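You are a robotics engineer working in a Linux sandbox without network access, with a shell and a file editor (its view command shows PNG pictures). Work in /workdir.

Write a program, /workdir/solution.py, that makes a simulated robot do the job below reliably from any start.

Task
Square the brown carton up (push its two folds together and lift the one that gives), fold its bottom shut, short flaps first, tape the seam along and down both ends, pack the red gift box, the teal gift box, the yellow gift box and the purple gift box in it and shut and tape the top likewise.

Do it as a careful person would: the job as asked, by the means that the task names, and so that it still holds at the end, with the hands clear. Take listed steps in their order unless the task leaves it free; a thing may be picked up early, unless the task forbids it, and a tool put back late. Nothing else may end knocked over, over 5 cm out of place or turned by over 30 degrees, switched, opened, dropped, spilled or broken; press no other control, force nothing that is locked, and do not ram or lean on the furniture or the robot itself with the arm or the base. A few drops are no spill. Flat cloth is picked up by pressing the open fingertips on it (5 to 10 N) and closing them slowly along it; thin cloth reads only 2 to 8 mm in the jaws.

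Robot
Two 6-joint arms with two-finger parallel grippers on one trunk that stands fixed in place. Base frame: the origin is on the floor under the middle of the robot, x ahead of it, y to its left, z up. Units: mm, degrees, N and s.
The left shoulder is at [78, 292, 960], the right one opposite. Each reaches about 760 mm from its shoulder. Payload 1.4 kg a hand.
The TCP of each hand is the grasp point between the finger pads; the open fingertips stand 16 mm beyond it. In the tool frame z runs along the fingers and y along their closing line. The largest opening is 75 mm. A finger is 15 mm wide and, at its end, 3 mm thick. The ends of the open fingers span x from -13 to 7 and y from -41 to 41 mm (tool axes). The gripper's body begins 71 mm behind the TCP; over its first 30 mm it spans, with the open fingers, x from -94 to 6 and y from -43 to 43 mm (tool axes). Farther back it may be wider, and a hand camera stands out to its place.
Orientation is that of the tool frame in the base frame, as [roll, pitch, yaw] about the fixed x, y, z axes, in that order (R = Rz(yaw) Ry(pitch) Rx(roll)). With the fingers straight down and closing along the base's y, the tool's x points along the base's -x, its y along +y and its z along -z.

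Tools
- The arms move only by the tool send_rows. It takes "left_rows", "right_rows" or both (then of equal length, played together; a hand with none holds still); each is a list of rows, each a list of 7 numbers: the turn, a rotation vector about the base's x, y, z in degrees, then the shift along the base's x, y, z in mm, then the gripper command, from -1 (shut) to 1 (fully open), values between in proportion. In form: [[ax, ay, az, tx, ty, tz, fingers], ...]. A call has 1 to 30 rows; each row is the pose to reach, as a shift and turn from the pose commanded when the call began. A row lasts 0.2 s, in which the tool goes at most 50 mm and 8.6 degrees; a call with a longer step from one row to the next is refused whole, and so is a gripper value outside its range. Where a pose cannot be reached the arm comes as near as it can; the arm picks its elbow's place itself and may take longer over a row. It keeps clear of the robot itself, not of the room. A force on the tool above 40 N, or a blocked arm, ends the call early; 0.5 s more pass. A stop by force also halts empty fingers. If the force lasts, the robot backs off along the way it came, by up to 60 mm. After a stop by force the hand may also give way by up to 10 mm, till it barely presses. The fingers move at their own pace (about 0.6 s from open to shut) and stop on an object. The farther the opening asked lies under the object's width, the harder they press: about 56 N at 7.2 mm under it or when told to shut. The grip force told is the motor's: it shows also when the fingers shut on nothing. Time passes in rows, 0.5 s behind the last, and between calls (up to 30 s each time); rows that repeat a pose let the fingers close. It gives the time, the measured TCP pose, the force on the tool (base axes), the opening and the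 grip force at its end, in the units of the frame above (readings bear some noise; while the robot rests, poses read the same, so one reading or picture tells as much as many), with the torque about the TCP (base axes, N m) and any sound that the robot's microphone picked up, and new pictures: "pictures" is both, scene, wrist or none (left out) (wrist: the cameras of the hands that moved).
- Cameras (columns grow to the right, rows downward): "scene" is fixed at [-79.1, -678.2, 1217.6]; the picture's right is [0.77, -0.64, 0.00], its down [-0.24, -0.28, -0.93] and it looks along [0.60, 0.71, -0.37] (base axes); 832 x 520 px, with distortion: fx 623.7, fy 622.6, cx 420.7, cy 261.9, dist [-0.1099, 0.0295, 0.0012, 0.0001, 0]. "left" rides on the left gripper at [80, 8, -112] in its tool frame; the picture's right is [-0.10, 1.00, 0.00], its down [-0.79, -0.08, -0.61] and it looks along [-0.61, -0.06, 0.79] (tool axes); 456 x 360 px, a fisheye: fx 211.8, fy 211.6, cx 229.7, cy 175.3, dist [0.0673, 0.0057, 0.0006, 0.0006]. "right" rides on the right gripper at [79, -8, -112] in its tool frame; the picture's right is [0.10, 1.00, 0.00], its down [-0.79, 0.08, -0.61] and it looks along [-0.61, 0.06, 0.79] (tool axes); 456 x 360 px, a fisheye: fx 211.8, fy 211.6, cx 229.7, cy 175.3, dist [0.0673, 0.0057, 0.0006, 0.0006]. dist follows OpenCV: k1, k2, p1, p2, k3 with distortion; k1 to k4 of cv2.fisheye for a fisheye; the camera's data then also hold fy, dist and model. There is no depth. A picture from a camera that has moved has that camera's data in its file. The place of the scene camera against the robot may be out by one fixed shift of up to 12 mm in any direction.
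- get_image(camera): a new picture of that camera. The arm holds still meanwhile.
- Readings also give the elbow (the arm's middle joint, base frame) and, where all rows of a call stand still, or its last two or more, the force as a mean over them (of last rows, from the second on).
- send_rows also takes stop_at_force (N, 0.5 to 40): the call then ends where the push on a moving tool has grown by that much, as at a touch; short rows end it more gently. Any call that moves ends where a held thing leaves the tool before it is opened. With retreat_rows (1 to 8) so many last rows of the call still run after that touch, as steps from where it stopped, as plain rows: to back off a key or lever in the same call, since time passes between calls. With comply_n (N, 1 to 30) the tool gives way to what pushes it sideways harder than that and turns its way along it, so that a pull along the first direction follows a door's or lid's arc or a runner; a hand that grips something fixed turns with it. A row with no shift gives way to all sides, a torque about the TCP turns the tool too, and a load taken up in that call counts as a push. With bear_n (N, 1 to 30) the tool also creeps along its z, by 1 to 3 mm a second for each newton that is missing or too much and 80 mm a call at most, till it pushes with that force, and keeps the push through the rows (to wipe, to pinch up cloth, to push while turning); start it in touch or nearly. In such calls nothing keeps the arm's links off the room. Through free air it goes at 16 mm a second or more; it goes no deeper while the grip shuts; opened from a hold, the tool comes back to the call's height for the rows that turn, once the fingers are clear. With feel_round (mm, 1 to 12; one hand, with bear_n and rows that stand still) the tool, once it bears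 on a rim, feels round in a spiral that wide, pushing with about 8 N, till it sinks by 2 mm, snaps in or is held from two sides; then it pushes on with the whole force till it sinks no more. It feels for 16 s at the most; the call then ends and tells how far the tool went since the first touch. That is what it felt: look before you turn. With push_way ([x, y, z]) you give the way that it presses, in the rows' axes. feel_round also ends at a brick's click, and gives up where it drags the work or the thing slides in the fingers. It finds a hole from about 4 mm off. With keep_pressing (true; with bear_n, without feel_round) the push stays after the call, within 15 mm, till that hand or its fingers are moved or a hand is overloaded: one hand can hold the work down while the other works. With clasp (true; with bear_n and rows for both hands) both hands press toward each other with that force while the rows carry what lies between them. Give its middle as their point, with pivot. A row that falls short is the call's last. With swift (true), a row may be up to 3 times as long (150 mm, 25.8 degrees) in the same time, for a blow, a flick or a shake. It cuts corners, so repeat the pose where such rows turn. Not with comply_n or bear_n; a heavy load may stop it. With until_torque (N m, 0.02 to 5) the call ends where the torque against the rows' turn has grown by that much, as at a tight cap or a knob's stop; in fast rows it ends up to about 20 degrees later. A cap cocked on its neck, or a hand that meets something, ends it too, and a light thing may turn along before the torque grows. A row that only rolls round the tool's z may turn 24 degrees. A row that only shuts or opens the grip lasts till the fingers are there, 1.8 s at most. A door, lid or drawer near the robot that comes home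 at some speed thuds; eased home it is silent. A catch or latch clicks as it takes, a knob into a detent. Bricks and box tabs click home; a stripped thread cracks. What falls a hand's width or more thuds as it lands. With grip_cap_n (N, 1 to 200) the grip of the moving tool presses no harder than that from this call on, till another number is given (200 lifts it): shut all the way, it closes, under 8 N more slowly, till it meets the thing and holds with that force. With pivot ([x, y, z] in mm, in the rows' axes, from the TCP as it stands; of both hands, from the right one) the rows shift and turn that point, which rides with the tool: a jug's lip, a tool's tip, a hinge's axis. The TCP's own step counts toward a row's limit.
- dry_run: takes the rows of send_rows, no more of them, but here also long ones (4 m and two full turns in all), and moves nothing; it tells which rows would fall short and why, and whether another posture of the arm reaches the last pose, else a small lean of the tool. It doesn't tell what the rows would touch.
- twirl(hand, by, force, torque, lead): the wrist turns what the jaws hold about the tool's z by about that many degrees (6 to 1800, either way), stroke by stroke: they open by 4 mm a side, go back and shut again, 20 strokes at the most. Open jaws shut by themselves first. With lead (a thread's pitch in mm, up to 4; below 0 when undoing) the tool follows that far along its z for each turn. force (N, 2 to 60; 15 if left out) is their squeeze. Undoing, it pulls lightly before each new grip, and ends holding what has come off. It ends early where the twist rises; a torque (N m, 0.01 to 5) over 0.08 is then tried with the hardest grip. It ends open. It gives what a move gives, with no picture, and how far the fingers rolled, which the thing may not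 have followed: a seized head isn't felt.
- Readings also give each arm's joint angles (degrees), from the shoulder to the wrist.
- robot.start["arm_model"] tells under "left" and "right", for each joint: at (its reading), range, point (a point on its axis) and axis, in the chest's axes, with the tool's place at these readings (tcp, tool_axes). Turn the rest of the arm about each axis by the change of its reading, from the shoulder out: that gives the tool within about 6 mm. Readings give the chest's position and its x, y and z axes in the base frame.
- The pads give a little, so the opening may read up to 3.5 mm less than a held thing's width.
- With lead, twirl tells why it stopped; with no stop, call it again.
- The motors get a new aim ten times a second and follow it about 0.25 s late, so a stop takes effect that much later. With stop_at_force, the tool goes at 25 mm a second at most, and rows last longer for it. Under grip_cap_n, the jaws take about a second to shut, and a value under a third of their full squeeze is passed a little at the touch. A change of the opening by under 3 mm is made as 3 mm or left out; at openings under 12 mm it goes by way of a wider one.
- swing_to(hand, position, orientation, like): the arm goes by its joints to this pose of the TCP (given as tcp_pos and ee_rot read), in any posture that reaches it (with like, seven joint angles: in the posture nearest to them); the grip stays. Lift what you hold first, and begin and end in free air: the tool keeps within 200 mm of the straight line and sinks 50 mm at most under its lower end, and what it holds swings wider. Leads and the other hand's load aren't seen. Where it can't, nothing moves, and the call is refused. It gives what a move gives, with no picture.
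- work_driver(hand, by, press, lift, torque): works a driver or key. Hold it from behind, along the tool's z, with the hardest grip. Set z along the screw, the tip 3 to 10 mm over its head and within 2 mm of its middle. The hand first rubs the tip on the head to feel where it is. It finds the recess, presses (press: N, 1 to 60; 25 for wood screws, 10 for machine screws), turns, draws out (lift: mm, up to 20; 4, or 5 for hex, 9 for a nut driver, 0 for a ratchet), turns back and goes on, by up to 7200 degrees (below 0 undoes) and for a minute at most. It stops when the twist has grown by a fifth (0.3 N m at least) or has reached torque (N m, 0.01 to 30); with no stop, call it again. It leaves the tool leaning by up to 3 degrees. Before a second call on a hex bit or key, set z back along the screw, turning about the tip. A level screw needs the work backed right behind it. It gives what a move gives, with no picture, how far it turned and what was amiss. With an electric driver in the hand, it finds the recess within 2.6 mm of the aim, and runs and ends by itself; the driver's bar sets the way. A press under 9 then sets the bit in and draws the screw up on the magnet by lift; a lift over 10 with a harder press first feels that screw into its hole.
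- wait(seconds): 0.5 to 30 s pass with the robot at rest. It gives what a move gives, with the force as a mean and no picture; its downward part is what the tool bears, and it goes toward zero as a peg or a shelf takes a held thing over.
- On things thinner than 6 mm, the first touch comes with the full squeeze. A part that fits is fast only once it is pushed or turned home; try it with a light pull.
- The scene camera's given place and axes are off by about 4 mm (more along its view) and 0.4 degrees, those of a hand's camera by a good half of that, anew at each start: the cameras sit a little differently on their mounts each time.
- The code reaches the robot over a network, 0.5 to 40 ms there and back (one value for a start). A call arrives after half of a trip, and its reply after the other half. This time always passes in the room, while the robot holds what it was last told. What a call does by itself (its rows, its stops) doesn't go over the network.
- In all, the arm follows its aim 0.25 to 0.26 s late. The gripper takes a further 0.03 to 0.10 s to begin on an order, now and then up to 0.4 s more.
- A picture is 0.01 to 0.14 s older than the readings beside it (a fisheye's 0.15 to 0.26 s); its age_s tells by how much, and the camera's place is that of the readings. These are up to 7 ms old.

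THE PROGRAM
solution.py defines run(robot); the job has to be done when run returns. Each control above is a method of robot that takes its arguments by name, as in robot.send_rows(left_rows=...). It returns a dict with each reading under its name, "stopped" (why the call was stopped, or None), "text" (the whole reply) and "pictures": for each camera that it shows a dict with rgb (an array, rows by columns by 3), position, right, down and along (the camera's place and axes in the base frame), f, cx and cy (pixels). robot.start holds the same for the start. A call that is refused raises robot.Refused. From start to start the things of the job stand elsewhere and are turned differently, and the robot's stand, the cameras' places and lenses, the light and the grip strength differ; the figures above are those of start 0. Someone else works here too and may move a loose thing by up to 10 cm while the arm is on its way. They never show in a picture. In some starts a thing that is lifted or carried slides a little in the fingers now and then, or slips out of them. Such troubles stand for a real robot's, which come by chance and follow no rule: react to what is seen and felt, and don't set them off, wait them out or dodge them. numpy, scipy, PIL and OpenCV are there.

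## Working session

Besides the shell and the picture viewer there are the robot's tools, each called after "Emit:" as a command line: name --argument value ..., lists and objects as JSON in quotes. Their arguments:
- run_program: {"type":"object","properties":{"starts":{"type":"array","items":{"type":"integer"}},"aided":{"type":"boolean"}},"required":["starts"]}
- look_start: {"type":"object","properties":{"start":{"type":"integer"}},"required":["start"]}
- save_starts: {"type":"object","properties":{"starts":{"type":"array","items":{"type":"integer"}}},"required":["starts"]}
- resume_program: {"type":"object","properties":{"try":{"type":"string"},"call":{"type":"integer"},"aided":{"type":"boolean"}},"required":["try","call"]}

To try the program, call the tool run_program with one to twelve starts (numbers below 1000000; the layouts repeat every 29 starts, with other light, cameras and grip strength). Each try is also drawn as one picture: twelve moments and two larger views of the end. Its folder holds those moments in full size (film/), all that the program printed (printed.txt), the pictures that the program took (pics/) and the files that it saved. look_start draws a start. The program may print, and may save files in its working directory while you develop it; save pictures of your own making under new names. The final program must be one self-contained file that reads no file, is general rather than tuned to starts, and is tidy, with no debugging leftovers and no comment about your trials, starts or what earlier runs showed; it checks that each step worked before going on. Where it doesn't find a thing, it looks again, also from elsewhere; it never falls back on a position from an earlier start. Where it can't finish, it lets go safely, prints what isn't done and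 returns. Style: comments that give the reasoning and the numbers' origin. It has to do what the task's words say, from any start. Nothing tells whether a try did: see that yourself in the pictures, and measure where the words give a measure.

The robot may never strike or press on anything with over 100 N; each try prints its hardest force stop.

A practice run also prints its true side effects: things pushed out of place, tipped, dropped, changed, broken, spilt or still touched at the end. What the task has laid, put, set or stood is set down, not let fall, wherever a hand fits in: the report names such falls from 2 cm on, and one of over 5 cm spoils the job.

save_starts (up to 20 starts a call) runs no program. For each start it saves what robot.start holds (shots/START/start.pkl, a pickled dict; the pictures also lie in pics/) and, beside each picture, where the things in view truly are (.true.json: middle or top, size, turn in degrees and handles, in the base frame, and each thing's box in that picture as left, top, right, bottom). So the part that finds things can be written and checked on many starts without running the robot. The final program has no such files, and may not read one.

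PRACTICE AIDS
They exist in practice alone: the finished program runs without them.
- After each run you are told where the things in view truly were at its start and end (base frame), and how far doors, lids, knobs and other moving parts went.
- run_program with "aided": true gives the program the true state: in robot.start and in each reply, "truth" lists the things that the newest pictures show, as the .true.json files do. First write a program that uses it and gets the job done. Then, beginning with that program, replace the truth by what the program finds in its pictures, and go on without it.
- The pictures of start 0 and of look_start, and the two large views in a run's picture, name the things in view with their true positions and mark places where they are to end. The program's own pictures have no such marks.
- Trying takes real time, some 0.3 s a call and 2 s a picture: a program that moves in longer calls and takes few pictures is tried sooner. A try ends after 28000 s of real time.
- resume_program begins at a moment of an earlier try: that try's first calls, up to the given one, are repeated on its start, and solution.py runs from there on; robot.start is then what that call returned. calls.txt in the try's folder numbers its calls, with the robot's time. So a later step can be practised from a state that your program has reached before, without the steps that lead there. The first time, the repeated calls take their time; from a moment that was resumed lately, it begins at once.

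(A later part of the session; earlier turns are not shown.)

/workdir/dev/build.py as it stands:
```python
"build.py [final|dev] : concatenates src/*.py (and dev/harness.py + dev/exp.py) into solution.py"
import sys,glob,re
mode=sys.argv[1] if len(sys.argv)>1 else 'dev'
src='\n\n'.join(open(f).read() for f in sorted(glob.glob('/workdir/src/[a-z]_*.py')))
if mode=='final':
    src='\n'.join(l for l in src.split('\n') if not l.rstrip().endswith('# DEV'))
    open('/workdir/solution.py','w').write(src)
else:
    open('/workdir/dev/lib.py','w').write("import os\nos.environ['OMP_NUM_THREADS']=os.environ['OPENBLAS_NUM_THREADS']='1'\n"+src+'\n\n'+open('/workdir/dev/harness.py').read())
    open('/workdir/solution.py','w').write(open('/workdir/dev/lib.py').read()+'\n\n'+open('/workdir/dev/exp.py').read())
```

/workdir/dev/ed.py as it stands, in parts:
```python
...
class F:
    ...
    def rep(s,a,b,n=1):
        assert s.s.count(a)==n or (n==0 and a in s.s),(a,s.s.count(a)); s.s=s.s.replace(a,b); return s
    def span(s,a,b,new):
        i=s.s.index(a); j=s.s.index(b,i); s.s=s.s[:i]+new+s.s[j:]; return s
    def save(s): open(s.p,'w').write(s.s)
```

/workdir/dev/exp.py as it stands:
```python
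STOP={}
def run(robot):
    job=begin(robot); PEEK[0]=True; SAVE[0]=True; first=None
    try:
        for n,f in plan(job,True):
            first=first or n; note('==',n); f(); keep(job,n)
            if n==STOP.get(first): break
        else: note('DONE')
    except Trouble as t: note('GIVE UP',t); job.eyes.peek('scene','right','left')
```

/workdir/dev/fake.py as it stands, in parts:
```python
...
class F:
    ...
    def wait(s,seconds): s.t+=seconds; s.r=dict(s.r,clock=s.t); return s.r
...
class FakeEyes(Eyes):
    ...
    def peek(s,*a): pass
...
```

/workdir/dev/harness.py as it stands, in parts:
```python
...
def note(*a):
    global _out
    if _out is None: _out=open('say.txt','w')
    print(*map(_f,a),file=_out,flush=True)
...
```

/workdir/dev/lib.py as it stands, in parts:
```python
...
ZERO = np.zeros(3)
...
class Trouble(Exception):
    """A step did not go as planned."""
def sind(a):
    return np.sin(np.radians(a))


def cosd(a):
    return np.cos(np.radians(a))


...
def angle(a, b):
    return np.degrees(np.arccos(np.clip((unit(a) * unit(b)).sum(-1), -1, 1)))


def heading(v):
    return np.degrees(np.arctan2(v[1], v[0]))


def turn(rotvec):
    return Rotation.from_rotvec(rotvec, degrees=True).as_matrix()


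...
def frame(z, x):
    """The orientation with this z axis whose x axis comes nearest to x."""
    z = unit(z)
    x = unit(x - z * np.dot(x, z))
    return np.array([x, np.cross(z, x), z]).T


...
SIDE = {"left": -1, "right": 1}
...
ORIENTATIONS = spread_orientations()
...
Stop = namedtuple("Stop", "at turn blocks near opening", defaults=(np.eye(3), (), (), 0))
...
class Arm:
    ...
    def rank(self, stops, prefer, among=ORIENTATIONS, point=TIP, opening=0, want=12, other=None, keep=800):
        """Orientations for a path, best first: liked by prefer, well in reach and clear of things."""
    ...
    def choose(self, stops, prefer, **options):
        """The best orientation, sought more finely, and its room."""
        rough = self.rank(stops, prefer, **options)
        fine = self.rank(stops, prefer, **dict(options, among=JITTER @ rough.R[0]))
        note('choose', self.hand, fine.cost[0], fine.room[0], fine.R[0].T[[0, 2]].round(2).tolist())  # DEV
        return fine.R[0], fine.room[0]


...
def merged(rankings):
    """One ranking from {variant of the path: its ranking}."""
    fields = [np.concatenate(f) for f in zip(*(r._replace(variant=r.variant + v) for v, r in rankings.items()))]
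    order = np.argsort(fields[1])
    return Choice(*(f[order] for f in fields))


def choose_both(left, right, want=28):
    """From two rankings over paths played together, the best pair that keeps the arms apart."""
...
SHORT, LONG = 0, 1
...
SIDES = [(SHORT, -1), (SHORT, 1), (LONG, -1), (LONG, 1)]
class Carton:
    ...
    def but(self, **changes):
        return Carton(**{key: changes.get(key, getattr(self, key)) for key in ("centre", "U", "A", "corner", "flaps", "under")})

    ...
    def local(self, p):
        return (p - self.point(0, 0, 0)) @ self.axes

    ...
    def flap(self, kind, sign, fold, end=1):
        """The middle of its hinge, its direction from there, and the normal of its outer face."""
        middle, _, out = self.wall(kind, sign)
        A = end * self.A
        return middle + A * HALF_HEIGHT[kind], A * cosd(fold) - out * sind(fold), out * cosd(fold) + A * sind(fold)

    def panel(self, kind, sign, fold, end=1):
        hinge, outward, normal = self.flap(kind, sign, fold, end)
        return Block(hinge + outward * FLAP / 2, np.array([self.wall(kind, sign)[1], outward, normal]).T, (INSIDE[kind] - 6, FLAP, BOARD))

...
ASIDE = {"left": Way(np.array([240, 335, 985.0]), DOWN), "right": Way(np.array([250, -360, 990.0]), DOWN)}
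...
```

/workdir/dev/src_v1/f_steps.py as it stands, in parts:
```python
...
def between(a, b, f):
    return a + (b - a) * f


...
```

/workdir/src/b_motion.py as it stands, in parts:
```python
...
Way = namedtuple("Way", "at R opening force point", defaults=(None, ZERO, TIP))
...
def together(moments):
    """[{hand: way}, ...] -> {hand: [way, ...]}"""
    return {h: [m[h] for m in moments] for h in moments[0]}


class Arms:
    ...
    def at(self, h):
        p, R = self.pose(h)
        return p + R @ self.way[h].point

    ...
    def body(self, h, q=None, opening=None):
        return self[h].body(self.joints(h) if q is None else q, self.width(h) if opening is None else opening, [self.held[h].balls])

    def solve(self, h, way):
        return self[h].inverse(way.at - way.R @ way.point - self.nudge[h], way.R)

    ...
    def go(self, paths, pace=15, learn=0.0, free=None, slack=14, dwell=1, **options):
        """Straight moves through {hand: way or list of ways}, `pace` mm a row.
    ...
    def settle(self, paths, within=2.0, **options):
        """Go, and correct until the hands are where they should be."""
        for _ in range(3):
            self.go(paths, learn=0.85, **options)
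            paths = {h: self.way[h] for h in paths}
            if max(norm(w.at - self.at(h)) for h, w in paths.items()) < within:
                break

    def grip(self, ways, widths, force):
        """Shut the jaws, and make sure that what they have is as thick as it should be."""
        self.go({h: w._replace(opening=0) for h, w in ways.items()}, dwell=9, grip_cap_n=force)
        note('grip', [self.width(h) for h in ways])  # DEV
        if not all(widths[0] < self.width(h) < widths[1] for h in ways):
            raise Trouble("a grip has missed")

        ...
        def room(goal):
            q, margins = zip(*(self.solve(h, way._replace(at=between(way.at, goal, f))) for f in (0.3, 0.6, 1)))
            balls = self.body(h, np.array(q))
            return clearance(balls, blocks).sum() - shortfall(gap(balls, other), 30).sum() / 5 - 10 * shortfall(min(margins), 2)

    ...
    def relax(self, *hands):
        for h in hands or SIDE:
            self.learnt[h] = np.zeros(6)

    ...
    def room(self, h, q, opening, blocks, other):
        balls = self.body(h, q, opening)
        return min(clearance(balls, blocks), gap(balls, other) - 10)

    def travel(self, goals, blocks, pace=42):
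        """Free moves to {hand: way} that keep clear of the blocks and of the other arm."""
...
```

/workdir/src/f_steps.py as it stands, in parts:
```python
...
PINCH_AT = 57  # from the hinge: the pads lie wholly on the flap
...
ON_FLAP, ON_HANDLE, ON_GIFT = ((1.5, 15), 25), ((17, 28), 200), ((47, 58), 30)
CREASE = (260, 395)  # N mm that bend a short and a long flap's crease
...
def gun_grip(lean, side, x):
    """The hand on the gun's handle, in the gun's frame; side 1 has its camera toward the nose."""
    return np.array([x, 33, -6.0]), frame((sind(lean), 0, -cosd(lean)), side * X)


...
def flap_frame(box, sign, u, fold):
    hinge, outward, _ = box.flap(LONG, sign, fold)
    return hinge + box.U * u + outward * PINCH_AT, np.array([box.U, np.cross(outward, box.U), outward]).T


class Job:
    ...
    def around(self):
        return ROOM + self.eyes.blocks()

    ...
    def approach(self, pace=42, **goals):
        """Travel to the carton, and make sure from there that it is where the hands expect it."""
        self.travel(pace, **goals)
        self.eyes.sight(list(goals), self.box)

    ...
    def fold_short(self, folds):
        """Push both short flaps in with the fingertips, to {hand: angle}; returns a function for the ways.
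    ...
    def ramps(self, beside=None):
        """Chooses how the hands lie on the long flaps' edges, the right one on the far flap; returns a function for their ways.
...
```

```bash
cd /workdir
cp -r src dev/src_v5; cat dev/all.py; cat dev/some2.py dev/snap.py dev/t14.py | head -80; cat dev/fake.py | head -70
```

```text
"all.py layouts [v]: offline run of the whole plan"
import sys; sys.path.insert(0,'/workdir/dev')
from fake import *
def one(i,seed=0,verbose=False):
    job,r=make(i,seed,verbose=verbose); out=[]; t0=time.process_time()
    for name,f in plan(job):
        r.low={}
        if verbose: print('==',name)
        try: f()
        except Trouble as t: out.append(f'**{name}: {t}'); break
        bad={k:v for k,v in r.low.items() if v<{'m':2,'c':-99,'o':0,'b':0,'g':10}[k[0]] and not(k[0]=='b' and name in('short','long','top')) and not(name[:3] in('tap','pac','hom') and k[2:] in('0','3','4') and v>-14)}
        if verbose: print('   ',r.low,round(r.t))
        if bad: out.append(name+':'+','.join(f'{k}{v}' for k,v in bad.items()))
    return f'{i} [{r.t:.0f}s cpu{time.process_time()-t0:.0f}] '+' '.join(out)
if __name__=='__main__':
    a=sys.argv[1]; L=range(29) if a=='all' else eval('['+a+']'); seed=int(os.environ.get('SEED',0))
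    if len(sys.argv)>2: print(one(L[0],seed,True))
    else:
        from multiprocessing import Pool; from functools import partial
        with Pool(int(os.environ.get('N',2))) as p:
            for s in p.imap(partial(one,seed=seed),L): print(s,flush=True)
"some2.py laststep layouts: offline plan up to a step"
from fake import *
def one(i):
    job,r=make(i,int(os.environ.get('SEED',0))); out=[]
    for name,f in plan(job):
        if name==sys.argv[1]: break
        r.low={}
        try: f()
        except Trouble as t: out.append(f'**{name}: {t}'); break
        bad={k:v for k,v in r.low.items() if v<{'m':2,'c':-99,'o':0,'b':0,'g':10}[k[0]]}
        if bad: out.append(name+':'+','.join(f'{k}{v}' for k,v in bad.items()))
    return f'{i} '+' '.join(out)
if __name__=='__main__':
    from multiprocessing import Pool
    with Pool(2) as p: print(' | '.join(p.map(one,eval('['+sys.argv[2]+']') if len(sys.argv)>2 else range(29),1)))
"snap.py step layouts: pickles the offline job just before a step (dev/snap/L_step.pkl)"
from fake import *
def load(i,step,verbose=False):
    f=f'/workdir/dev/snap/{i}_{step}.pkl'; job,r=make(i,0,verbose=False)
    if os.path.exists(f):
        a,e,j,r.p,r.r=pickle.load(open(f,'rb')); job.arms.__dict__.update(dec(a)); job.eyes.__dict__.update(dec(e,job.arms)); job.__dict__.update(dec(j))
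    else:
        for n,g in plan(job):
            if n==step: break
            g()
        os.makedirs('/workdir/dev/snap',exist_ok=True)
        pickle.dump((enc({k:v for k,v in job.arms.__dict__.items() if k not in('robot','model')}),enc({k:v for k,v in job.eyes.__dict__.items() if k not in('robot','arms')}),enc({k:v for k,v in job.__dict__.items() if k not in('arms','eyes')}),r.p,r.r),open(f,'wb'))
    if verbose: lib._out=sys.stdout
    return job,r
def one(i):
    try: load(i,sys.argv[1])
    except Trouble as t: print(i,t)
if __name__=='__main__':
    from multiprocessing import Pool
    with Pool(2) as p: p.map(one,eval('['+sys.argv[2]+']') if len(sys.argv)>2 else range(29),1)
from fake import *
import glob
lib._out=open('/dev/null','w')
def kept(run,start,call):
    for f in glob.glob('/workdir/dev/st/*'):
        if os.path.getmtime(f)<time.time()-3*3600: continue
        a,e,j,c,T,m=pickle.load(open(f,'rb'))
        if c==call and open(f'/workdir/runs/{run}_start{start}/calls.txt').read().split('\n')[c-1].split()[1]==f"{float(os.path.basename(f).split('_')[0]):.1f}":
            job,r=make(0); load_state(job,f); return job,r
def pair(a,b):
    d=norm(a[:,None,:3]-b[None,:,:3])-a[:,None,3]-b[None,:,3]; i,j=np.unravel_index(d.argmin(),d.shape); return round(d.min()),i-len(a),j-len(b)
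if __name__=='__main__':
  for s in 116,133,138:
    c=[int(l.split()[-1]) for l in open(f'/workdir/runs/082_start{s}/say.txt') if 'KEPT short' in l][-1]
    job,r=kept('082',s,c); A=job.arms; w=job.ramps()(SIDE,0,45,0)
    print(s,[A[h].offset.value for h in SIDE],[A[h].mounting.value for h in SIDE])
    print('  true',pair(*[A[h].body(A.solve(h,w[h])[0]) for h in SIDE]),'told',pair(*[TOLD[h].body(A.command(h,w[h])) for h in SIDE]),[A.command(h,w[h]) for h in SIDE])
"kinematic stand-in for the robot and the eyes: checks reach and clearances without the simulator"
import sys,os,pickle,time; sys.path.insert(0,'/workdir/dev')
import lib; from lib import *
lib.FAKE=True; lib._out=sys.stdout
LAY=pickle.load(open('/workdir/dev/layouts.pkl','rb'))
START=pickle.load(open('/workdir/shots/0/start.pkl','rb'))
class F:
    class Refused(Exception): pass
    def __init__(s):
        s.start=START; s.r=dict(s.start); s.r['stopped']=None; s.t=0; s.job=None; s.low={}; s.calls=0
        s.p={h:(np.array(s.start[h+'_tcp_pos']),Rotation.from_euler('xyz',s.start[h+'_ee_rot'],degrees=True).as_matrix()) for h in SIDE}
    def mark(s,k,v): s.low[k]=min(s.low.get(k,99),round(float(v)))
    def send_rows(s,left_rows=None,right_rows=None,**k):
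        r=dict(s.r); s.t+=.2*len(left_rows or right_rows)+.5; r['clock']=s.t; s.calls+=1
        assert not(left_rows and right_rows) or len(left_rows)==len(right_rows)
        for h,rows in (('left',left_rows),('right',right_rows)):
            if rows:
                last=s.p[h]
                for w in rows:
                    p,R=s.p[h][0]+w[3:6],turn(w[:3])@s.p[h][1]
                    if norm(p-last[0])>50 or norm(rotvec(R@last[1].T))>8.6: print('ROW LONG',h,norm(p-last[0]),norm(rotvec(R@last[1].T)))
                    last=p,R
                s.p[h]=(p,R); r[h+'_opening']=max((w[6]+1)*37.5,s.gripped(h))
        a=s.job.arms
        for h in SIDE:   # pretend that the world pushes back exactly
            w=a.way[h]; q=TOLD[h].inverse(*s.p[h])[0]; q0,m=a.solve(h,w); lag=np.degrees(a.torque(h,q0,w.point,w.force)/STIFFNESS)
            tw=np.radians(lag)@a[h].jacobian(q0,ZERO); lag/=max(1,norm(tw[:3])*1000/MAX_LAG[0],np.degrees(norm(tw[3:]))/MAX_LAG[1]); p,R=TOLD[h].forward(q-lag)
            r[h+'_tcp_pos']=list(p); r[h+'_ee_rot']=list(Rotation.from_matrix(R).as_euler('xyz',degrees=True))
            if (left_rows,right_rows)[h=='right']: s.mark('m'+h[0],m); s.mark('c'+h[0],min((a.sent[h]-LOW).min(),(HIGH-a.sent[h]).min()))
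        r['heard']='rip snap'; s.r=r; return r
    def gripped(s,h):
        f=sys._getframe()
        while f:
            if f.f_code.co_name in WIDTH: s.__dict__['w'+h]=WIDTH[f.f_code.co_name]; break
            f=f.f_back
        else:
            if not s.job.arms.held[h].width: s.__dict__['w'+h]=0
        return s.__dict__.get('w'+h,0)
    def wait(s,seconds): s.t+=seconds; s.r=dict(s.r,clock=s.t); return s.r
    def swing_to(s,**k): return s.r
WIDTH={'stand_up':3.5,'pull_square':3.5,'pick':52,'grip_gun':22}
def watch(a):
    job=lib.JOB[0]; r=a.robot
    if not job or job.box is None: return
    B={h:a.body(h) for h in SIDE}; r.mark('gap',gap(B['left'],B['right']))
    for h,b in B.items():
        c=[clearance(b[FINGERS:],[k]) for k in job.around()]; r.mark('o'+h[0]+(str(np.argmin(c)) if min(c)<2 else ''),min(c))
        r.mark('b'+h[0],clearance(np.delete(b,np.s_[:FINGERS],0)[:23],job.box.blocks())) if job.box.upright else 0
class FakeEyes(Eyes):
    def __init__(s,robot,arms): s.robot,s.arms=robot,arms; s.places,s.boards,s.card,s.edge,s.missing={},{},[],None,set()
    def survey(s):
        L=LAY[s.layout]; s.arms.travel(PARK,ROOM+UNSEEN)
        s.places={n:Place(np.array([*g[:2],ON_BOARD]),g[2]) for n,g in L['gifts'].items()}
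        s.boards={'gift':board_block('gift',*L['gb']),'tape':board_block('tape',*L['tb'])}; s.card=card_shape(*L['card']); s.edge=L['edge']
        s.places['gun']=Place(np.array([*L['gun'][:2],ON_BOARD]),L['gun'][2]); return Carton.lying(*L['flat'],FLAT)
    def look(s,g):
        b=g[0]; p=np.array(b.pose()); p[:3]+=s.rng.normal(0,1,3)*s.noise; return b.posed(*p)
    def sight(s,*a,**k): pass
    def close_look(s,h,name,box): return s.places[name]
    def shows(s,*a): return True
    def sees_inside(s,*a): return True
    def bare_spots(s,*a): return 0
    def take(s,*a): pass
    def peek(s,*a): pass
def make(layout,seed=0,noise=(4,4,2),verbose=False):
    lib.Eyes=FakeEyes; r=F(); lib.JOB[0]=None; lib.Arms.log=watch
    job=Job(r); r.job=job; lib.JOB[0]=job; rng=np.random.default_rng(seed*100+layout); job.eyes.layout,job.eyes.rng,job.eyes.noise=layout,rng,np.array(noise)
    for h in SIDE:
        job.arms[h].offset.value[:]=np.clip(rng.normal(0,1,6),-1.5,1.5)*[.5,.5,.5,3.3,1.2,3.3]; job.arms.take_stock(h)
    if not verbose: lib._out=open('/dev/null','w')
```

```bash
cd /workdir; cat src/e_eyes.py
```

```text
# ---------------------------------------------------------------- finding the things

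PARK = {"left": Way(np.array([250, 230, 990.0]), DOWN, 75), "right": Way(np.array([250, -110, 990.0]), DOWN, 75)}
ASIDE = {"left": Way(np.array([240, 335, 985.0]), DOWN), "right": Way(np.array([250, -360, 990.0]), DOWN)}

# Postures from which the hand's camera sees the middle of the table. They lie as far apart in
# every joint as can be, so that the pictures tell the joints' offsets apart.
SURVEY = {"left": [(59, -18, 124, 50, 118, -30), (23, 27, 87, 29, 85, -105), (21, 37, 56, 79, 84, -107), (62, 71, 29, 71, 160, -98),
                   (63, 29, 107, -8, 109, 108), (8, 25, 124, -25, 32, 104), (-6, 62, 51, 77, 15, 70), (-8, -6, 129, 34, 25, 82)],
          "right": [(-10, -12, 110, 70, 85, -20), (-34, -11, 114, 64, 69, -109), (-23, 39, 64, 76, 72, -80), (45, 42, 84, 36, 159, -99),
                    (65, 35, 72, 79, 135, -95), (51, -15, 129, 44, 115, 105), (14, 25, 102, 41, 52, 97), (-32, 44, 95, 23, 10, 104)]}
UNSEEN = [Block((700, 0, TABLE), np.eye(3), (1000, 3000, 200)), Block((800, -130, 860), np.eye(3), (330, 700, 260))]  # before the first look
BOARDS = {"gift": (200, 200), "tape": (329, 159)}


# The shapes as pictures show them: the dark rims of flat things are lost in their shadows, and a gift's edges are rounded.

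def flat_shape(x, y, yaw):
    return Carton.lying(x, y, yaw, FLAT).faces()


def gift_shape(x, y, yaw, z, tipped):
    return gift_blocks(Place(np.array([x, y, z]), yaw, tipped), GIFT - 1.4)


def gun_shape(x, y, yaw, z, _):
    """The gun's red parts: the hub's disc, as six crossed strips, and the handle."""
    origin, axes = gun_frame(Place(np.array([x, y, z]), yaw))
    hub = [Block(origin + axes @ (ROLL + [0, 1.5, 24.5]), axes @ yawed(a), (75.5, 20.2, 1)) for a in range(0, 180, 30)]
    return hub + [Block(origin + axes @ [-229, 32, -2], axes, (126, 19, 30))]


def loose_thing(name, place):
    """A gift or the gun, to be fitted."""
    shape, colour = (gun_shape, "red") if name == "gun" else (gift_shape, name)
    return Thing(shape, colour, (*place.foot[:2], place.yaw, place.foot[2], place.tipped), (15, 15, 10, 0, 0))


def place_of(thing):
    x, y, yaw, z, tipped = thing.pose.value
    return Place(np.array([x, y, z]), yaw, tipped)


def card_shape(x, y, yaw):
    """The card with the instructions: an A3 sheet that leans back."""
    axes = yawed(yaw) @ about(1, 30)
    return [Block(np.array([x, y, TABLE + 5]) + axes[:, 2] * 148.5, axes, (3, 420, 297))]


def board_shape(name):
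    return lambda x, y, yaw: [Block((x, y, ON_BOARD - 0.75), yawed(yaw), (*BOARDS[name], 1.5))]


def board_block(name, x, y, yaw):
    return Block((x, y, TABLE + 4), yawed(yaw), (*BOARDS[name], 8))


def facing(views, x, y, span, count=4):
    """The pictures that show this part of the table best."""
    spots = np.array([(x + a * span[0], y + b * span[1], TABLE + 40) for a in np.linspace(-1, 1, 7) for b in np.linspace(-1, 1, 7)])
    return sorted(views, key=lambda v: -(sample(v.usable, v.project(spots)) * v.lens["f"] ** 0.5 / norm(spots - v.position)).sum())[:count]


def locate(views, thing, tries, others=(), free=()):
    """Seeks a thing in ever wider (span, turns, step) until it is found."""
    start = thing.pose.value.copy()
    for span, turns, step in tries:
        thing.pose = Guess(start, thing.pose.spread)
        search(facing(views, *start[:2], span), thing, span, turns, step)
        refine(facing(views, *thing.pose.value[:2], (50, 50), 5), [thing], [thing.pose, *free], others)
        note('  locate', thing.colour, thing.pose.value, round(100 * thing.fit), thing.seen)  # DEV
        if thing.found():
            return True
    return False


class Eyes:
    """Knows where the things are."""

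    def __init__(self, robot, arms):
        self.robot, self.arms = robot, arms
        pictures = robot.start["pictures"]
        self.cameras = {h: Camera(pictures[h], arms[h], TOLD[h].forward(arms.reading(h))) for h in SIDE}
        self.cameras["scene"] = Camera(pictures["scene"])
        self.places = {}  # of the gun and the gifts, while they are on the table
        self.missing = set()  # those of them that have been dropped, or were not where they should be
        self.boards, self.card, self.edge = {}, [], None

    def blocks(self, but_for=None):
        loose = [(gun_blocks if name == "gun" else gift_blocks)(place) for name, place in self.places.items() if name != but_for]
        return sum(loose, [*self.boards.values(), *self.card])

    def take(self, name):
        arms, camera = self.arms, self.cameras[name]
        picture, joints = self.robot.get_image(camera=name)["pictures"][name], None
        if camera.arm:  # the picture's own pose is newer than the last readings
            position, axes = told_pose(picture)
            R = axes @ camera.axes.T
            joints = arms.joints(name) - arms[name].offset.value + TOLD[name].inverse(position - R @ camera.position, R)[0] - arms.reading(name)
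        taken(self, name, picture, joints)  # DEV
        return View(camera, picture, joints, np.vstack([arms.body(h) for h in SIDE]) + [0, 0, 0, 3])

    def tour(self, blocks):
        """Pictures from those of the survey's postures that the blocks leave free; the first and the last are the fixed camera's."""
        arms = self.arms
        arms.travel(PARK, blocks)
        views = [self.take(name) for name in ("scene", "right", "left")]
        for h in SIDE:
            for q in np.array(SURVEY[h], float):
                if clearance(arms.body(h, q, 75), blocks) > 10:
                    arms.travel({h: Way(*arms[h].forward(q), 75, point=ZERO), OTHER[h]: ASIDE[OTHER[h]]}, blocks)
                    views.append(self.take(h))
        arms.travel(PARK, blocks)
        return views + [self.take("scene")]

    def survey(self):
        """Calibrates arms and cameras on the flat carton, then finds everything else; returns the carton."""
        missing = ["flat carton"]
        for _ in range(3):
            views = self.tour(ROOM + UNSEEN)
            flat = Thing(flat_shape, "brown", (480, -110, -60))
            if not any(locate([v], flat, [((150, 170), range(-88, 90, 4), 10)], free=[v.camera.error]) for v in views[:3]):
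                continue
            after = Thing(flat_shape, "brown", flat.pose.value)
            refine(views[-1:], [after], [after.pose])
            if after.found() and norm(after.pose.value - flat.pose.value) < 4 or not after.sought:  # nobody has moved it meanwhile
                missing = self.study(views[:-1], flat)
                if not missing:
                    return Carton.lying(*flat.pose.value, FLAT)
        raise Trouble("not to be seen: " + ", ".join(missing))

    def study(self, views, flat):
        """Returns the names of the things that it doesn't find."""
        calibration = [g for camera in self.cameras.values() for g in camera.guesses()] + [v.stray for v in views]
        for doubt in 1, 0.3:
            for view in views[1:]:
                align(view, [flat], doubt)
            refine(views, [flat], [flat.pose, *calibration], reaches=(8, 6, 4))

        # Each search starts on the side of the table where the thing is laid out, and then widens.
        left, right = Place(np.array([500, 150, ON_BOARD]), 0), Place(np.array([580, -480, ON_BOARD]), 0)
        things = {name: loose_thing(name, right if name == "gun" else left) for name in (*GIFTS, "gun")}
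        for span, name in product([(200, 180), (200, 180), (260, 600)], GIFTS):  # the second time it is known which gift hides which
            if not things[name].found():
                others = [b for other in GIFTS if other != name and things[other].fit > 0.25 for b in things[other].blocks()]
                things[name] = loose_thing(name, left)
                locate(views, things[name], [(span, range(0, 90, 18), 7)], others)
        locate(views, things["gun"], [((180, 150), range(-24, 25, 6), 8), ((260, 300), range(-180, 180, 8), 8)])
        if not all(t.found() for t in things.values()):
            return [name for name, t in things.items() if not t.found()]
        x, y, yaw = things["gun"].pose.value[:3]
        things["tape"] = Thing(board_shape("tape"), "brown", (x - 36 * cosd(yaw), y - 36 * sind(yaw), yaw))
        things["gift"] = Thing(board_shape("gift"), "brown", (*np.mean([things[name].pose.value[:2] for name in GIFTS], 0), 0))
        things["card"] = Thing(card_shape, "white", (780, -130, 0))
        gun = gun_blocks(place_of(things["gun"]))
        tall = gun + [b for name in GIFTS for b in things[name].blocks()]
        locate(views, things["tape"], [((40, 40), range(-12, 13, 4), 8), ((130, 130), range(-32, 33, 4), 8)], tall)
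        locate(views, things["gift"], [((60, 60), range(0, 90, 5), 8), ((160, 160), range(0, 90, 5), 8)], tall)
        locate(views, things["card"], [((170, 240), range(-24, 25, 4), 12)], tall)

        sharp = [flat] + [things[name] for name in (*GIFTS, *BOARDS)]
        refine(views, sharp, [t.pose for t in sharp] + calibration, gun, (5, 3, 3))
        refine(views, [things["gun"]], [things["gun"].pose], reaches=(4, 3))
        self.places = {name: place_of(things[name]) for name in (*GIFTS, "gun")}
        self.boards = {name: board_block(name, *things[name].pose.value) for name in BOARDS}
        self.card = things["card"].blocks()
        self.edge = self.table_edge(views, flat)
        report(self, views, flat, things)  # DEV
        return []

    def table_edge(self, views, flat):
        """The front edge runs along y, where the table's grey ends most sharply."""
        x, y = np.meshgrid(np.arange(520, 180, -4.0), np.arange(-700, 380, 8.0), indexing="ij")
        spots = np.stack([x, y, np.full_like(x, TABLE)], -1)
        bare = clearance(dots(spots)[:, :, None], self.blocks() + flat.blocks()) > 12
        weights = [sample(v.usable, v.project(spots)) * bare for v in views]
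        grey = sum(w * sample(v.colour("grey"), v.project(spots)) for v, w in zip(views, weights)).sum(1) / (sum(weights).sum(1) + 1e-6)
        return x[np.convolve(grey, [-1] * 4 + [1] * 4, "valid").argmax() + 4, 0] + 2

    def ground(self, place):
        """The place at the height of what is under it."""
        x, y, _ = place.foot
        return place._replace(foot=np.array([x, y, ON_BOARD if clearance(np.array([(x, y, TABLE + 4, 0)]), self.boards.values()) < 0 else TABLE]))

    def carton_thing(self, box, spread):
        return Thing(lambda *pose: box.posed(*pose).faces(), "brown", box.pose(), spread)

    def find_carton(self, views, guesses):
        """The guess that fits best, put where the pictures show it; the first guess is the likeliest."""
        best = (0, None)
        for attempt in ((28, 28), range(-9, 10, 3), 7), ((150, 150), range(-88, 90, 6), 10):
            for k, guess in enumerate(guesses):
                thing = self.carton_thing(guess, (15, 15, 8, *guess.looseness()))
                locate(views, thing, [attempt], self.blocks(), [v.stray for v in views])
                best = max(best, (thing.fit * (thing.seen > 40) - 0.04 * (k > 0), guess.posed(*thing.pose.value)), key=lambda b: b[0])
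            if best[0] > 0.7:
                break
        seen(self, best, views)  # DEV
        return best[1] if best[0] > 0.5 else None

    def find_loose(self, views, name, box):
        """Whether a gift or the gun is in its place or is found near it. What is hidden is taken to be there still."""
        place, others = self.places[name], box.blocks() + self.blocks(name)
        thing = loose_thing(name, place)
        refine(views, [thing], [thing.pose], others, (4, 3))
        note('check', name, thing.pose.value - thing.pose.mean, round(100 * thing.fit), thing.seen)  # DEV
        if name not in self.missing and (thing.found() or thing.sought < 25):
            return True
        things = [loose_thing(name, place._replace(tipped=tipped)) for tipped in ((0,) if name == "gun" else (0, 90))]
        for thing, turns in zip(things, (range(-90, 91, 6) if name == "gun" else range(-45, 45, 15), range(-90, 90, 15))):
            if locate(views, thing, [((150, 150), turns, 6)], others):
                thing.pose.value[3] = thing.pose.mean[3] = self.ground(place_of(thing)).foot[2]
                refine(views, [thing], [thing.pose], others, (6, 3))
        best = max(things, key=lambda t: t.found() * (t.fit - 0.1 * (t is not things[0])))
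        note('FOUND', name, best.pose.value, round(100 * best.fit), best.seen)  # DEV
        if best.found():
            self.places[name] = place_of(best)
            self.missing.discard(name)
        return best.found()

    def look(self, guesses):
        """Finds the carton and sees to the other things, from where the hands are or else from all round."""
        self.views = [self.take(name) for name in ("scene", "right", "left")]
        box = self.find_carton(self.views, guesses)
        if box and all([self.find_loose(self.views, name, box) for name in self.places]):
            return box
        views = self.tour(ROOM + UNSEEN + self.blocks() + [b for guess in ([box] if box else guesses) for b in guess.blocks()])
        box = box or self.find_carton(views, guesses)
        if not box:
            raise Trouble("the carton is not to be seen")
        for name in self.places:
            if not self.find_loose(views, name, box) and name in self.missing:
                raise Trouble(f"not to be seen: {name}")
        return box

    def close_look(self, h, name, box):
        """The place of a gift or the gun as the hand over it sees it."""
        thing = loose_thing(name, self.places[name])
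        refine([self.take(h)], [thing], [thing.pose], box.blocks() + self.blocks(name))
        note('close', name, thing.pose.value - thing.pose.mean, round(100 * thing.fit), thing.seen, thing.sought)  # DEV
        draw(f'close{CALL[0]}.png', 1, 1.5)  # DEV
        if thing.sought > 15:
            if thing.fit < 0.4 or norm(thing.pose.value - thing.pose.mean) > 18:
                self.missing.add(name)
                raise Trouble(f"not where it was: {name}")
            self.places[name] = place_of(thing)
        return self.places[name]

    def sight(self, hands, box):
        """A close look at the carton, which corrects these hands' places against it."""
        views = [self.take(h) for h in hands]
        for view in views:
            view.stray.spread[:] = np.repeat([0.25, 3.5], 3)
        thing = self.carton_thing(box, (0, 0, 0.5, *np.divide(box.looseness(), 4)))
        refine(views, [thing], [thing.pose] + [v.stray for v in views], self.blocks(), (8, 5, 3))
        note('sight', *[v.stray.value[3:] for v in views], round(100 * thing.fit), thing.seen)  # DEV
        draw(f'sight{CALL[0]}.png', len(views), 1.5)  # DEV
        if thing.sought > 30 and thing.fit < 0.5:
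            raise Trouble("the carton is not where it was")
        for h, view in zip(hands, views):
            self.arms.nudge[h] = view.stray.value[3:]

    def sees_inside(self, h, name, box):
        """Whether this hand's camera sees the gift's colour through the carton's opening."""
        view = self.take(h)
        uv = view.project(np.array([box.point(u, n, -12) for u in range(-105, 106, 6) for n in range(-72, 73, 6)]))
        area = 36 * (sample(view.colour(name), uv) * sample(view.usable, uv)).sum()
        note('inside', name, area)  # DEV
        return area > 200

    def bare_spots(self, box):
        """How many spots on the seam and the end walls the last look shows without tape, which is more orange than the card beside it."""
        bare = 0
        for u, a, normal in [(u, 6, Z) for u in range(-96, 97, 32)] + [(s * 113.5, -22, s * box.U) for s in (-1, 1)]:
            spots = np.array([[box.point(u, n, a) for n in across] for across in ((-10, 10), (-50, 50))])
            excess = []
            for view in self.views:
                uv = view.project(spots)
                if unit(view.position - spots[0, 0]) @ normal > 0.25 and sample(view.usable, uv).min() > 0.9:
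                    seam, beside = sample(view.chroma, uv).mean(1)
                    excess.append(seam / beside)
            note('tape', u, a, excess)  # DEV
            bare += max(excess, default=2) < 1.15
        return bare
```

```bash
cd /workdir/dev; cat ed.py; cat > e1.py <<'E'
from ed import F
f=F('f')
f.span('CREASE = (260, 395)','def gun_grip(','''CREASE = 260  # N mm that bend a short flap's crease
PUSH_AT = 57  # from a short flap's hinge
# Ways to pinch a long flap's left end, and where (along the hinge, and from it).
END_PINCHES, END_AT = np.array([frame((cosd(a), 0, -sind(a)), -Z) for a in range(-15, 41, 5)]), (-99, 63)
FOLDED = 82  # then the lower finger meets the end wall's rim
SPRUNG = 0.6  # the share of its bend that a crease keeps


''')
f.rep('''def flap_frame(box, sign, u, fold):
    hinge, outward, _ = box.flap(LONG, sign, fold)
    return hinge + box.U * u + outward * PINCH_AT,''','''def flap_frame(box, sign, u, fold, out=PINCH_AT):
    hinge, outward, _ = box.flap(LONG, sign, fold)
    return hinge + box.U * u + outward * out,''')
f.rep('CREASE[SHORT] / PUSH_AT','CREASE / PUSH_AT')
f.rep('''        folded = min(box.flaps) > 38  # the long flaps rest at about 50 degrees
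''','''        near, far = (fold > 38 for fold in box.flaps[2:])  # the long flaps rest at about 50 degrees
''')
f.rep('''                 ("fold the bottom's long flaps", self.fold_long, taped or folded),
''','''                 ("fold the bottom's far flap", partial(self.fold_long, 1), taped or far),
                 ("fold the bottom's near flap", partial(self.fold_long, -1), taped or near),
''')
f.rep('''                 ("fold the top's short flaps", self.fold_top, box.sealed and max(box.flaps[2:]) > 38),
                 ("fold the top's long flaps", self.fold_long, box.sealed and folded),
''','''                 ("fold the top's short flaps", self.fold_top, box.sealed and (far or min(box.flaps[:2]) > 75)),
                 ("fold the top's far flap", partial(self.fold_long, 1), box.sealed and far),
                 ("fold the top's near flap", partial(self.fold_long, -1), box.sealed and near),
''')
f.span('    def fold_short(self, folds):','    # -------- taping','''    def fold_short(self, folds):
        """Push both short flaps in with the fingertips, to {hand: angle}.

        Pushed from both ends at once, the light carton stays where it is. Without a bottom it would
        fold flat between two points, so the left hand is open and holds its wall's direction."""
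        arms, box = self.arms, self.box
        opening = {"left": 0 if box.sealed else 66, "right": 0}
        among = {"left": ORIENTATIONS if box.sealed else np.array([frame(box.U * cosd(p) - Z * sind(p), -Z) for p in range(36, 70, 2)]), "right": ORIENTATIONS}
        variants = {"left": [(0, 0)], "right": [(n, tilt) for n in (-12, 0) for tilt in (0, 14, 28)]}  # (n, the hand's first tilt)

        def place(h, variant, share, out):
            """The left hand steepens as its flap dips; the right one, which starts at the end of its reach, rights itself."""
            n, tilt = variants[h][int(variant)]
            hinge, outward, normal = box.flap(SHORT, SIDE[h], share * folds[h])
            T = turn(box.N * max(share * folds[h] - 100, 0) / 2 if h == "left" else box.U * tilt * (1 - share))
            return hinge + PUSH_AT * outward + out * normal + n * box.N, T, normal

        def ranking(h, variant):
            s, stops = SIDE[h], []
            for share, out in ((0, 36), (0.3, 4), (0.55, 30), (0.7, 4), (1.02, 4)):
                stops.append(Stop(*place(h, variant, share, out)[:2], self.around() + box.blocks((1, SHORT, -1), (1, SHORT, 1)), [box.panel(SHORT, s, share * folds[h])]))
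            slant = -Z - s * box.U * (1.1 if h == "left" else 0.3)
            return arms[h].rank(stops, lambda G: angle(G[..., 2], slant) ** 2 / 200 + np.abs(variants[h][variant]).sum() / 8,
                                among[h], opening=opening[h], keep=500, want=14)

        chosen, variant = choose_both(**{h: merged({k: ranking(h, k) for k in range(len(variants[h]))}) for h in SIDE})

        def ways(share, out=4, effort=dict.fromkeys(SIDE, 0)):
            places = {h: place(h, variant[h], share, out) for h in SIDE}
            return {h: Way(p, T @ chosen[h], opening[h], -normal * effort[h] * min(share * 8, 1)) for h, (p, T, normal) in places.items()}

        def reached(h):
            hinge, outward, normal = box.flap(SHORT, SIDE[h], 70)
            return (74 + heading((arms.at(h) - hinge) @ np.array([outward, -normal]).T)) / folds[h]

        # The aim is never far ahead of the flaps: else the tips would slide down to the hinges.
        self.approach(**ways(0, 36))
        self.maybe = [box.but(flaps=(left, right, 0, 0)) for left in (0, 50) for right in (0, 50)]
        arms.go(ways(0, 24), learn=0.8)
        aim, done, effort = 0, 0, dict.fromkeys(SIDE, CREASE / PUSH_AT)
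        while done < 0.975:
            last, aim = aim, min(max(done + 0.18, aim), 1)
            arms.go(together([ways(f, effort=effort) for f in np.linspace(last, aim, 3)]), pace=11, learn=0.6,
                    free={h: place(h, variant[h], aim, 0)[2] for h in SIDE}, slack=22)
            effort = {h: effort[h] + np.clip(0.1 * folds[h] * (aim - reached(h)), -1, 1.5) for h in SIDE}
            done = min(map(reached, SIDE))
            note('short', aim, [reached(h) * folds[h] for h in SIDE], list(effort.values()))  # DEV
            self.eyes.peek()  # DEV
            if max(effort.values()) > 13:
                raise Trouble("a short flap is stuck")
        arms.wait(9)  # a crease keeps more of its bend when it is held
        arms.relax()
        arms.go(together([ways(share, out) for share, out in ((0.8, 4), (0.6, 10), (0.45, 36))]))
        self.box = box.but(flaps=(*[SPRUNG * folds[h] + 2 for h in SIDE], 0, 0))

    def pinching_end(self, sign):
        """Chooses the left hand's pinch on a long flap's end; returns a function for its ways."""
        box, first = self.box, self.box.flaps[SIDES.index((LONG, sign))]
        others, stops = self.around() + box.blocks((1, LONG, sign)), []
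        place = lambda fold, out: flap_frame(box, sign, END_AT[0] - out, fold, END_AT[1])
        for fold, out, opening in ((first, 55, 40), (first, 0, 40), (25, 0, 4), (50, 0, 26), (50, 45, 26), (FOLDED, 0, 4)):
            blocks = self.around() if fold == FOLDED else others
            stops.append(Stop(*place(fold, out), blocks, others, opening))
        best = self.arms["left"].rank(stops, lambda G: (G[..., 2, 2] + 0.2) ** 2 * 20, END_PINCHES, ZERO, want=14)
        note('end', sign, best.cost[0], best.room[0], np.degrees(np.arcsin(-best.R[0][2, 2])))  # DEV
        if best.room[0] < -3:
            raise Trouble("the left hand finds no room at the flap's end")

        def way(fold=first, out=0, opening=None, press=0):
            p, F = place(fold, out)
            return Way(p, F @ best.R[0], opening, -press * Z, ZERO)

        return way

    def fold_long(self, sign):
        """Pinch a long flap's left end and roll it in.

        A push on the flap would slide the light carton: so the hand bends the crease by turning,
        and presses only down, which keeps the carton from tipping."""
        arms, box, k, way = self.arms, self.box, SIDES.index((LONG, sign)), self.pinching_end(sign)
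        folded = lambda fold: box.but(flaps=(*box.flaps[:k], fold, *box.flaps[k + 1:]))
        self.approach(left=way(out=55, opening=40))
        arms.settle({"left": way(out=40)})
        arms.go({"left": way()}, pace=10, learn=0.6)
        self.maybe += [box, folded(25)]
        arms.grip({"left": way()}, ON_FLAP[0], 200)
        self.eyes.peek("left", "scene")  # DEV
        arms.go({"left": way(press=5)})
        for a, b in ((box.flaps[k], 30), (30, 55), (55, FOLDED)):  # DEV
            arms.go({"left": [way(fold, press=5) for fold in np.linspace(a, b, 4)]}, pace=8)
            self.eyes.peek()  # DEV
        arms.wait(9)
        self.eyes.peek("left", "scene")  # DEV
        arms.go({"left": [way(fold) for fold in np.linspace(FOLDED, SPRUNG * FOLDED, 4)]}, pace=10)
        arms.go({"left": way(SPRUNG * FOLDED, opening=26)}, dwell=3)
        self.eyes.peek()  # DEV
        arms.go({"left": way(SPRUNG * FOLDED, out=45)})
        self.box = folded(SPRUNG * FOLDED)

    def fold_bottom_short(self):
        """Bent in by 145 degrees, the short flaps spring back to level."""
        self.fold_short({"left": 145, "right": 145})

    def fold_top(self):
        """The gifts stop the left flap just past level, so the right hand holds it down until the far flap is over it."""
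        arms = self.arms
        if self.box.flaps[0] < 45 or self.box.flaps[1] < 75:
            self.fold_short({"left": 97, "right": 145})
        box, self.box = self.box, self.box.but(flaps=(90, *self.box.flaps[1:]))
        pinch = self.pinching_end(1)
        passing = np.concatenate([arms.body("left", arms.solve("left", pinch(fold))[0], 40) for fold in (0, 40, FOLDED)])

        def place(fold, out):
            hinge, outward, normal = box.flap(SHORT, -1, fold)
            return hinge + PUSH_AT * outward + out * normal - 26 * box.N, normal

        others, swept = self.around() + box.blocks((1, SHORT, -1)), [box.panel(LONG, 1, fold) for fold in range(10, 100, 10)]
        stops = [Stop(place(fold, out)[0], blocks=others + swept * (fold > 90), near=[box.panel(SHORT, -1, fold)]) for fold, out in ((55, 35), (55, 4), (99, 4))]
        R, _ = arms["right"].choose(stops, lambda G: angle(G[..., 2], -Z) ** 2 / 200, other=passing, want=14)

        def hold(fold, out=2, effort=0):
            p, normal = place(fold, out)
            return Way(p, R, 0, -effort * normal)

        self.box, first = box, box.flaps[0]
        self.maybe += [box]
        self.approach(right=hold(first, 35), left=pinch(out=75, opening=40))
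        arms.go({"right": hold(first, 20)}, learn=0.8)
        arms.go({"right": [hold(between(first, 94, f), effort=5 * f) for f in (0, 0.3, 0.6, 1)]}, pace=8, learn=0.6, free={"right": Z})
        self.eyes.peek()  # DEV
        if box.local(arms.at("right"))[2] > 12:
            raise Trouble("a short flap is stuck")
        self.box = box.but(flaps=(90, *box.flaps[1:]))
        self.fold_long(1)
        arms.relax()
        arms.go({"right": [hold(90), hold(90, 90)]})

''')
f.save()
E
python3 e1.py; sed -i "s/\"fold the bottom's l\":'long'/\"fold the bottom's f\":'long',\"fold the bottom's n\":'long2'/; s/\"fold the top's l\":'toplong'/\"fold the top's f\":'topfar',\"fold the top's n\":'toplong'/" harness.py; sed -i "s/WIDTH={'stand_up':3.5,/WIDTH={'fold_long':3.5,'stand_up':3.5,/" fake.py; cd ..; python3 dev/build.py; sed -n 20,50p src/f_steps.py; rm -rf dev/snap/*; cd dev; python3 all.py 0,5 
```

```text
"tiny editing helper: F('f').rep(a,b).save()"
import glob
class F:
    def __init__(s,k): s.p=glob.glob(f'/workdir/src/{k}_*.py')[0] if len(k)==1 else '/workdir/'+k; s.s=open(s.p).read()
    def rep(s,a,b,n=1):
        assert s.s.count(a)==n or (n==0 and a in s.s),(a,s.s.count(a)); s.s=s.s.replace(a,b); return s
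    def span(s,a,b,new):
        i=s.s.index(a); j=s.s.index(b,i); s.s=s.s[:i]+new+s.s[j:]; return s
    def save(s): open(s.p,'w').write(s.s)
FLAT_MIDDLE = np.array([75, 0, 0])
FLAT_RIM = [(u, v, 0) for u in np.linspace(-113, 263, 15) for v in np.linspace(-127, 127, 11) if abs(u - 75) > 180 or abs(v) > 120]

# Ways to pinch a flap, in its frame (along the hinge, normal, toward the edge).
PINCHES = np.array([frame((sind(a), 0, -cosd(a)), s * X) for a in range(-60, 61, 5) for s in (1, -1)])
PINCH_AT = 57  # from the hinge: the pads lie wholly on the flap

# What the jaws read on a thing, and the force of the grip.
ON_FLAP, ON_HANDLE, ON_GIFT = ((1.5, 15), 25), ((17, 28), 200), ((47, 58), 30)

CREASE = 260  # N mm that bend a short flap's crease
PUSH_AT = 57  # from a short flap's hinge
# Ways to pinch a long flap's left end, and where (along the hinge, and from it).
END_PINCHES, END_AT = np.array([frame((cosd(a), 0, -sind(a)), -Z) for a in range(-15, 41, 5)]), (-99, 63)
FOLDED = 82  # then the lower finger meets the end wall's rim
SPRUNG = 0.6  # the share of its bend that a crease keeps


def gun_grip(lean, side, x):
    """The hand on the gun's handle, in the gun's frame; side 1 has its camera toward the nose."""
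    return np.array([x, 33, -6.0]), frame((sind(lean), 0, -cosd(lean)), side * X)


WORKING_GRIP = gun_grip(12, 1, -188)
ON_WALL, ON_TOP = 113.5 + ROLLER, 5.8 + ROLLER  # the roller's middle when it touches the carton


def on_gun(gun, grip):
    origin, axes = gun_frame(gun)
    return Way(origin + axes @ grip[0], axes @ grip[1], point=ZERO)

0 [245s cpu13] long:gap-32 **long2: no free way for the hands
5 [244s cpu11] long:gap-37 **long2: no free way for the hands
```

```bash
cd /workdir/dev; cat > e1.py <<'E'
from ed import F
f=F('f')
f.rep('''    def fold_long(self, sign):
        """Pinch''','''    def roll_in(self, sign):
        """Pinch''')
f.rep('''    def fold_bottom_short(self):''','''    def fold_long(self, sign):
        self.travel(right=ASIDE["right"])
        self.roll_in(sign)

    def fold_bottom_short(self):''')
f.rep("        self.fold_long(1)\n        arms.relax()","        self.roll_in(1)\n        arms.relax()")
f.save()
E
python3 e1.py; sed -i "s/WIDTH={'fold_long':3.5,/WIDTH={'roll_in':3.5,/" fake.py; cd ..; python3 dev/build.py; cd dev; python3 all.py 0 v | grep -v "^[0-9]" | awk '/== long/,/== tape/{print} /== top/,/== tape2/{print}' | cut -c1-200; python3 all.py 5,11,12,18
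```

```text
== long
travel {'right': (474, 21)}
end 1 29.7 -0.4 40.0
travel {'left': (393, 30)}
grip [3.5]
travel {'left': (513, 26), 'right': (474, 21)}
    {'mr': 2, 'cr': 2, 'gap': 99, 'ol': 55, 'bl': -2, 'or': 60, 'br': 60, 'ml': 7, 'cl': 7, 'ol1': 1} 245
== long2
travel {'right': (471, 22)}
end -1 20.3 2.6 15.0
travel {'left': (742, 5)}
grip [3.5]
travel {'right': (469, 24), 'left': (729, 21)}
    {'mr': 2, 'cr': 2, 'gap': 99, 'ol': 11, 'bl': 31, 'or': 60, 'br': 60, 'ml': 7, 'cl': 7} 286
== tape
== top
both [3.65 58 0 28.21] 13.7 11.0 0.0 3.0 [[-0.67 -0.03 -0.74] [0.65 -0.52 -0.56]] [[0.38 -0.93 -0.01] [0.21 0.09 -0.97]]
travel {'right': (760, 1), 'left': (538, 25)}
short 0.2 [17.44 25.03] [4.56 4.67]
short 0.4 [34.17 50.26] [4.57 4.76]
short 0.5 [51.05 75.73] [4.57 4.82]
short 0.7 [68.09 101.13] [4.57 4.89]
short 0.9 [85.11 126.18] [4.57 4.99]
short 1 [97.01 143.92] [4.57 5.1]
end 1 81.1 -10.8 40.0
5 [699s cpu26] **top: the left hand finds no room at the flap's end
11 [753s cpu29] survey:mr1 open:mr1 open2:mr1 stand:mr1 square:mr1 short:mr1 long:mr1,ol1-2 long2:mr1 tape:mr1 tip:mr1 up:mr1 pack0:mr1 pack0:mr1 pack1:mr1 pack1:mr1 pack1:mr1 pack2:mr1 pack2:mr1 pack3:mr1 pack3:mr1 **top: the left hand finds no room at the flap's end
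12 [980s cpu37] top:ol1-2
18 [997s cpu34] top:ol1-2
```

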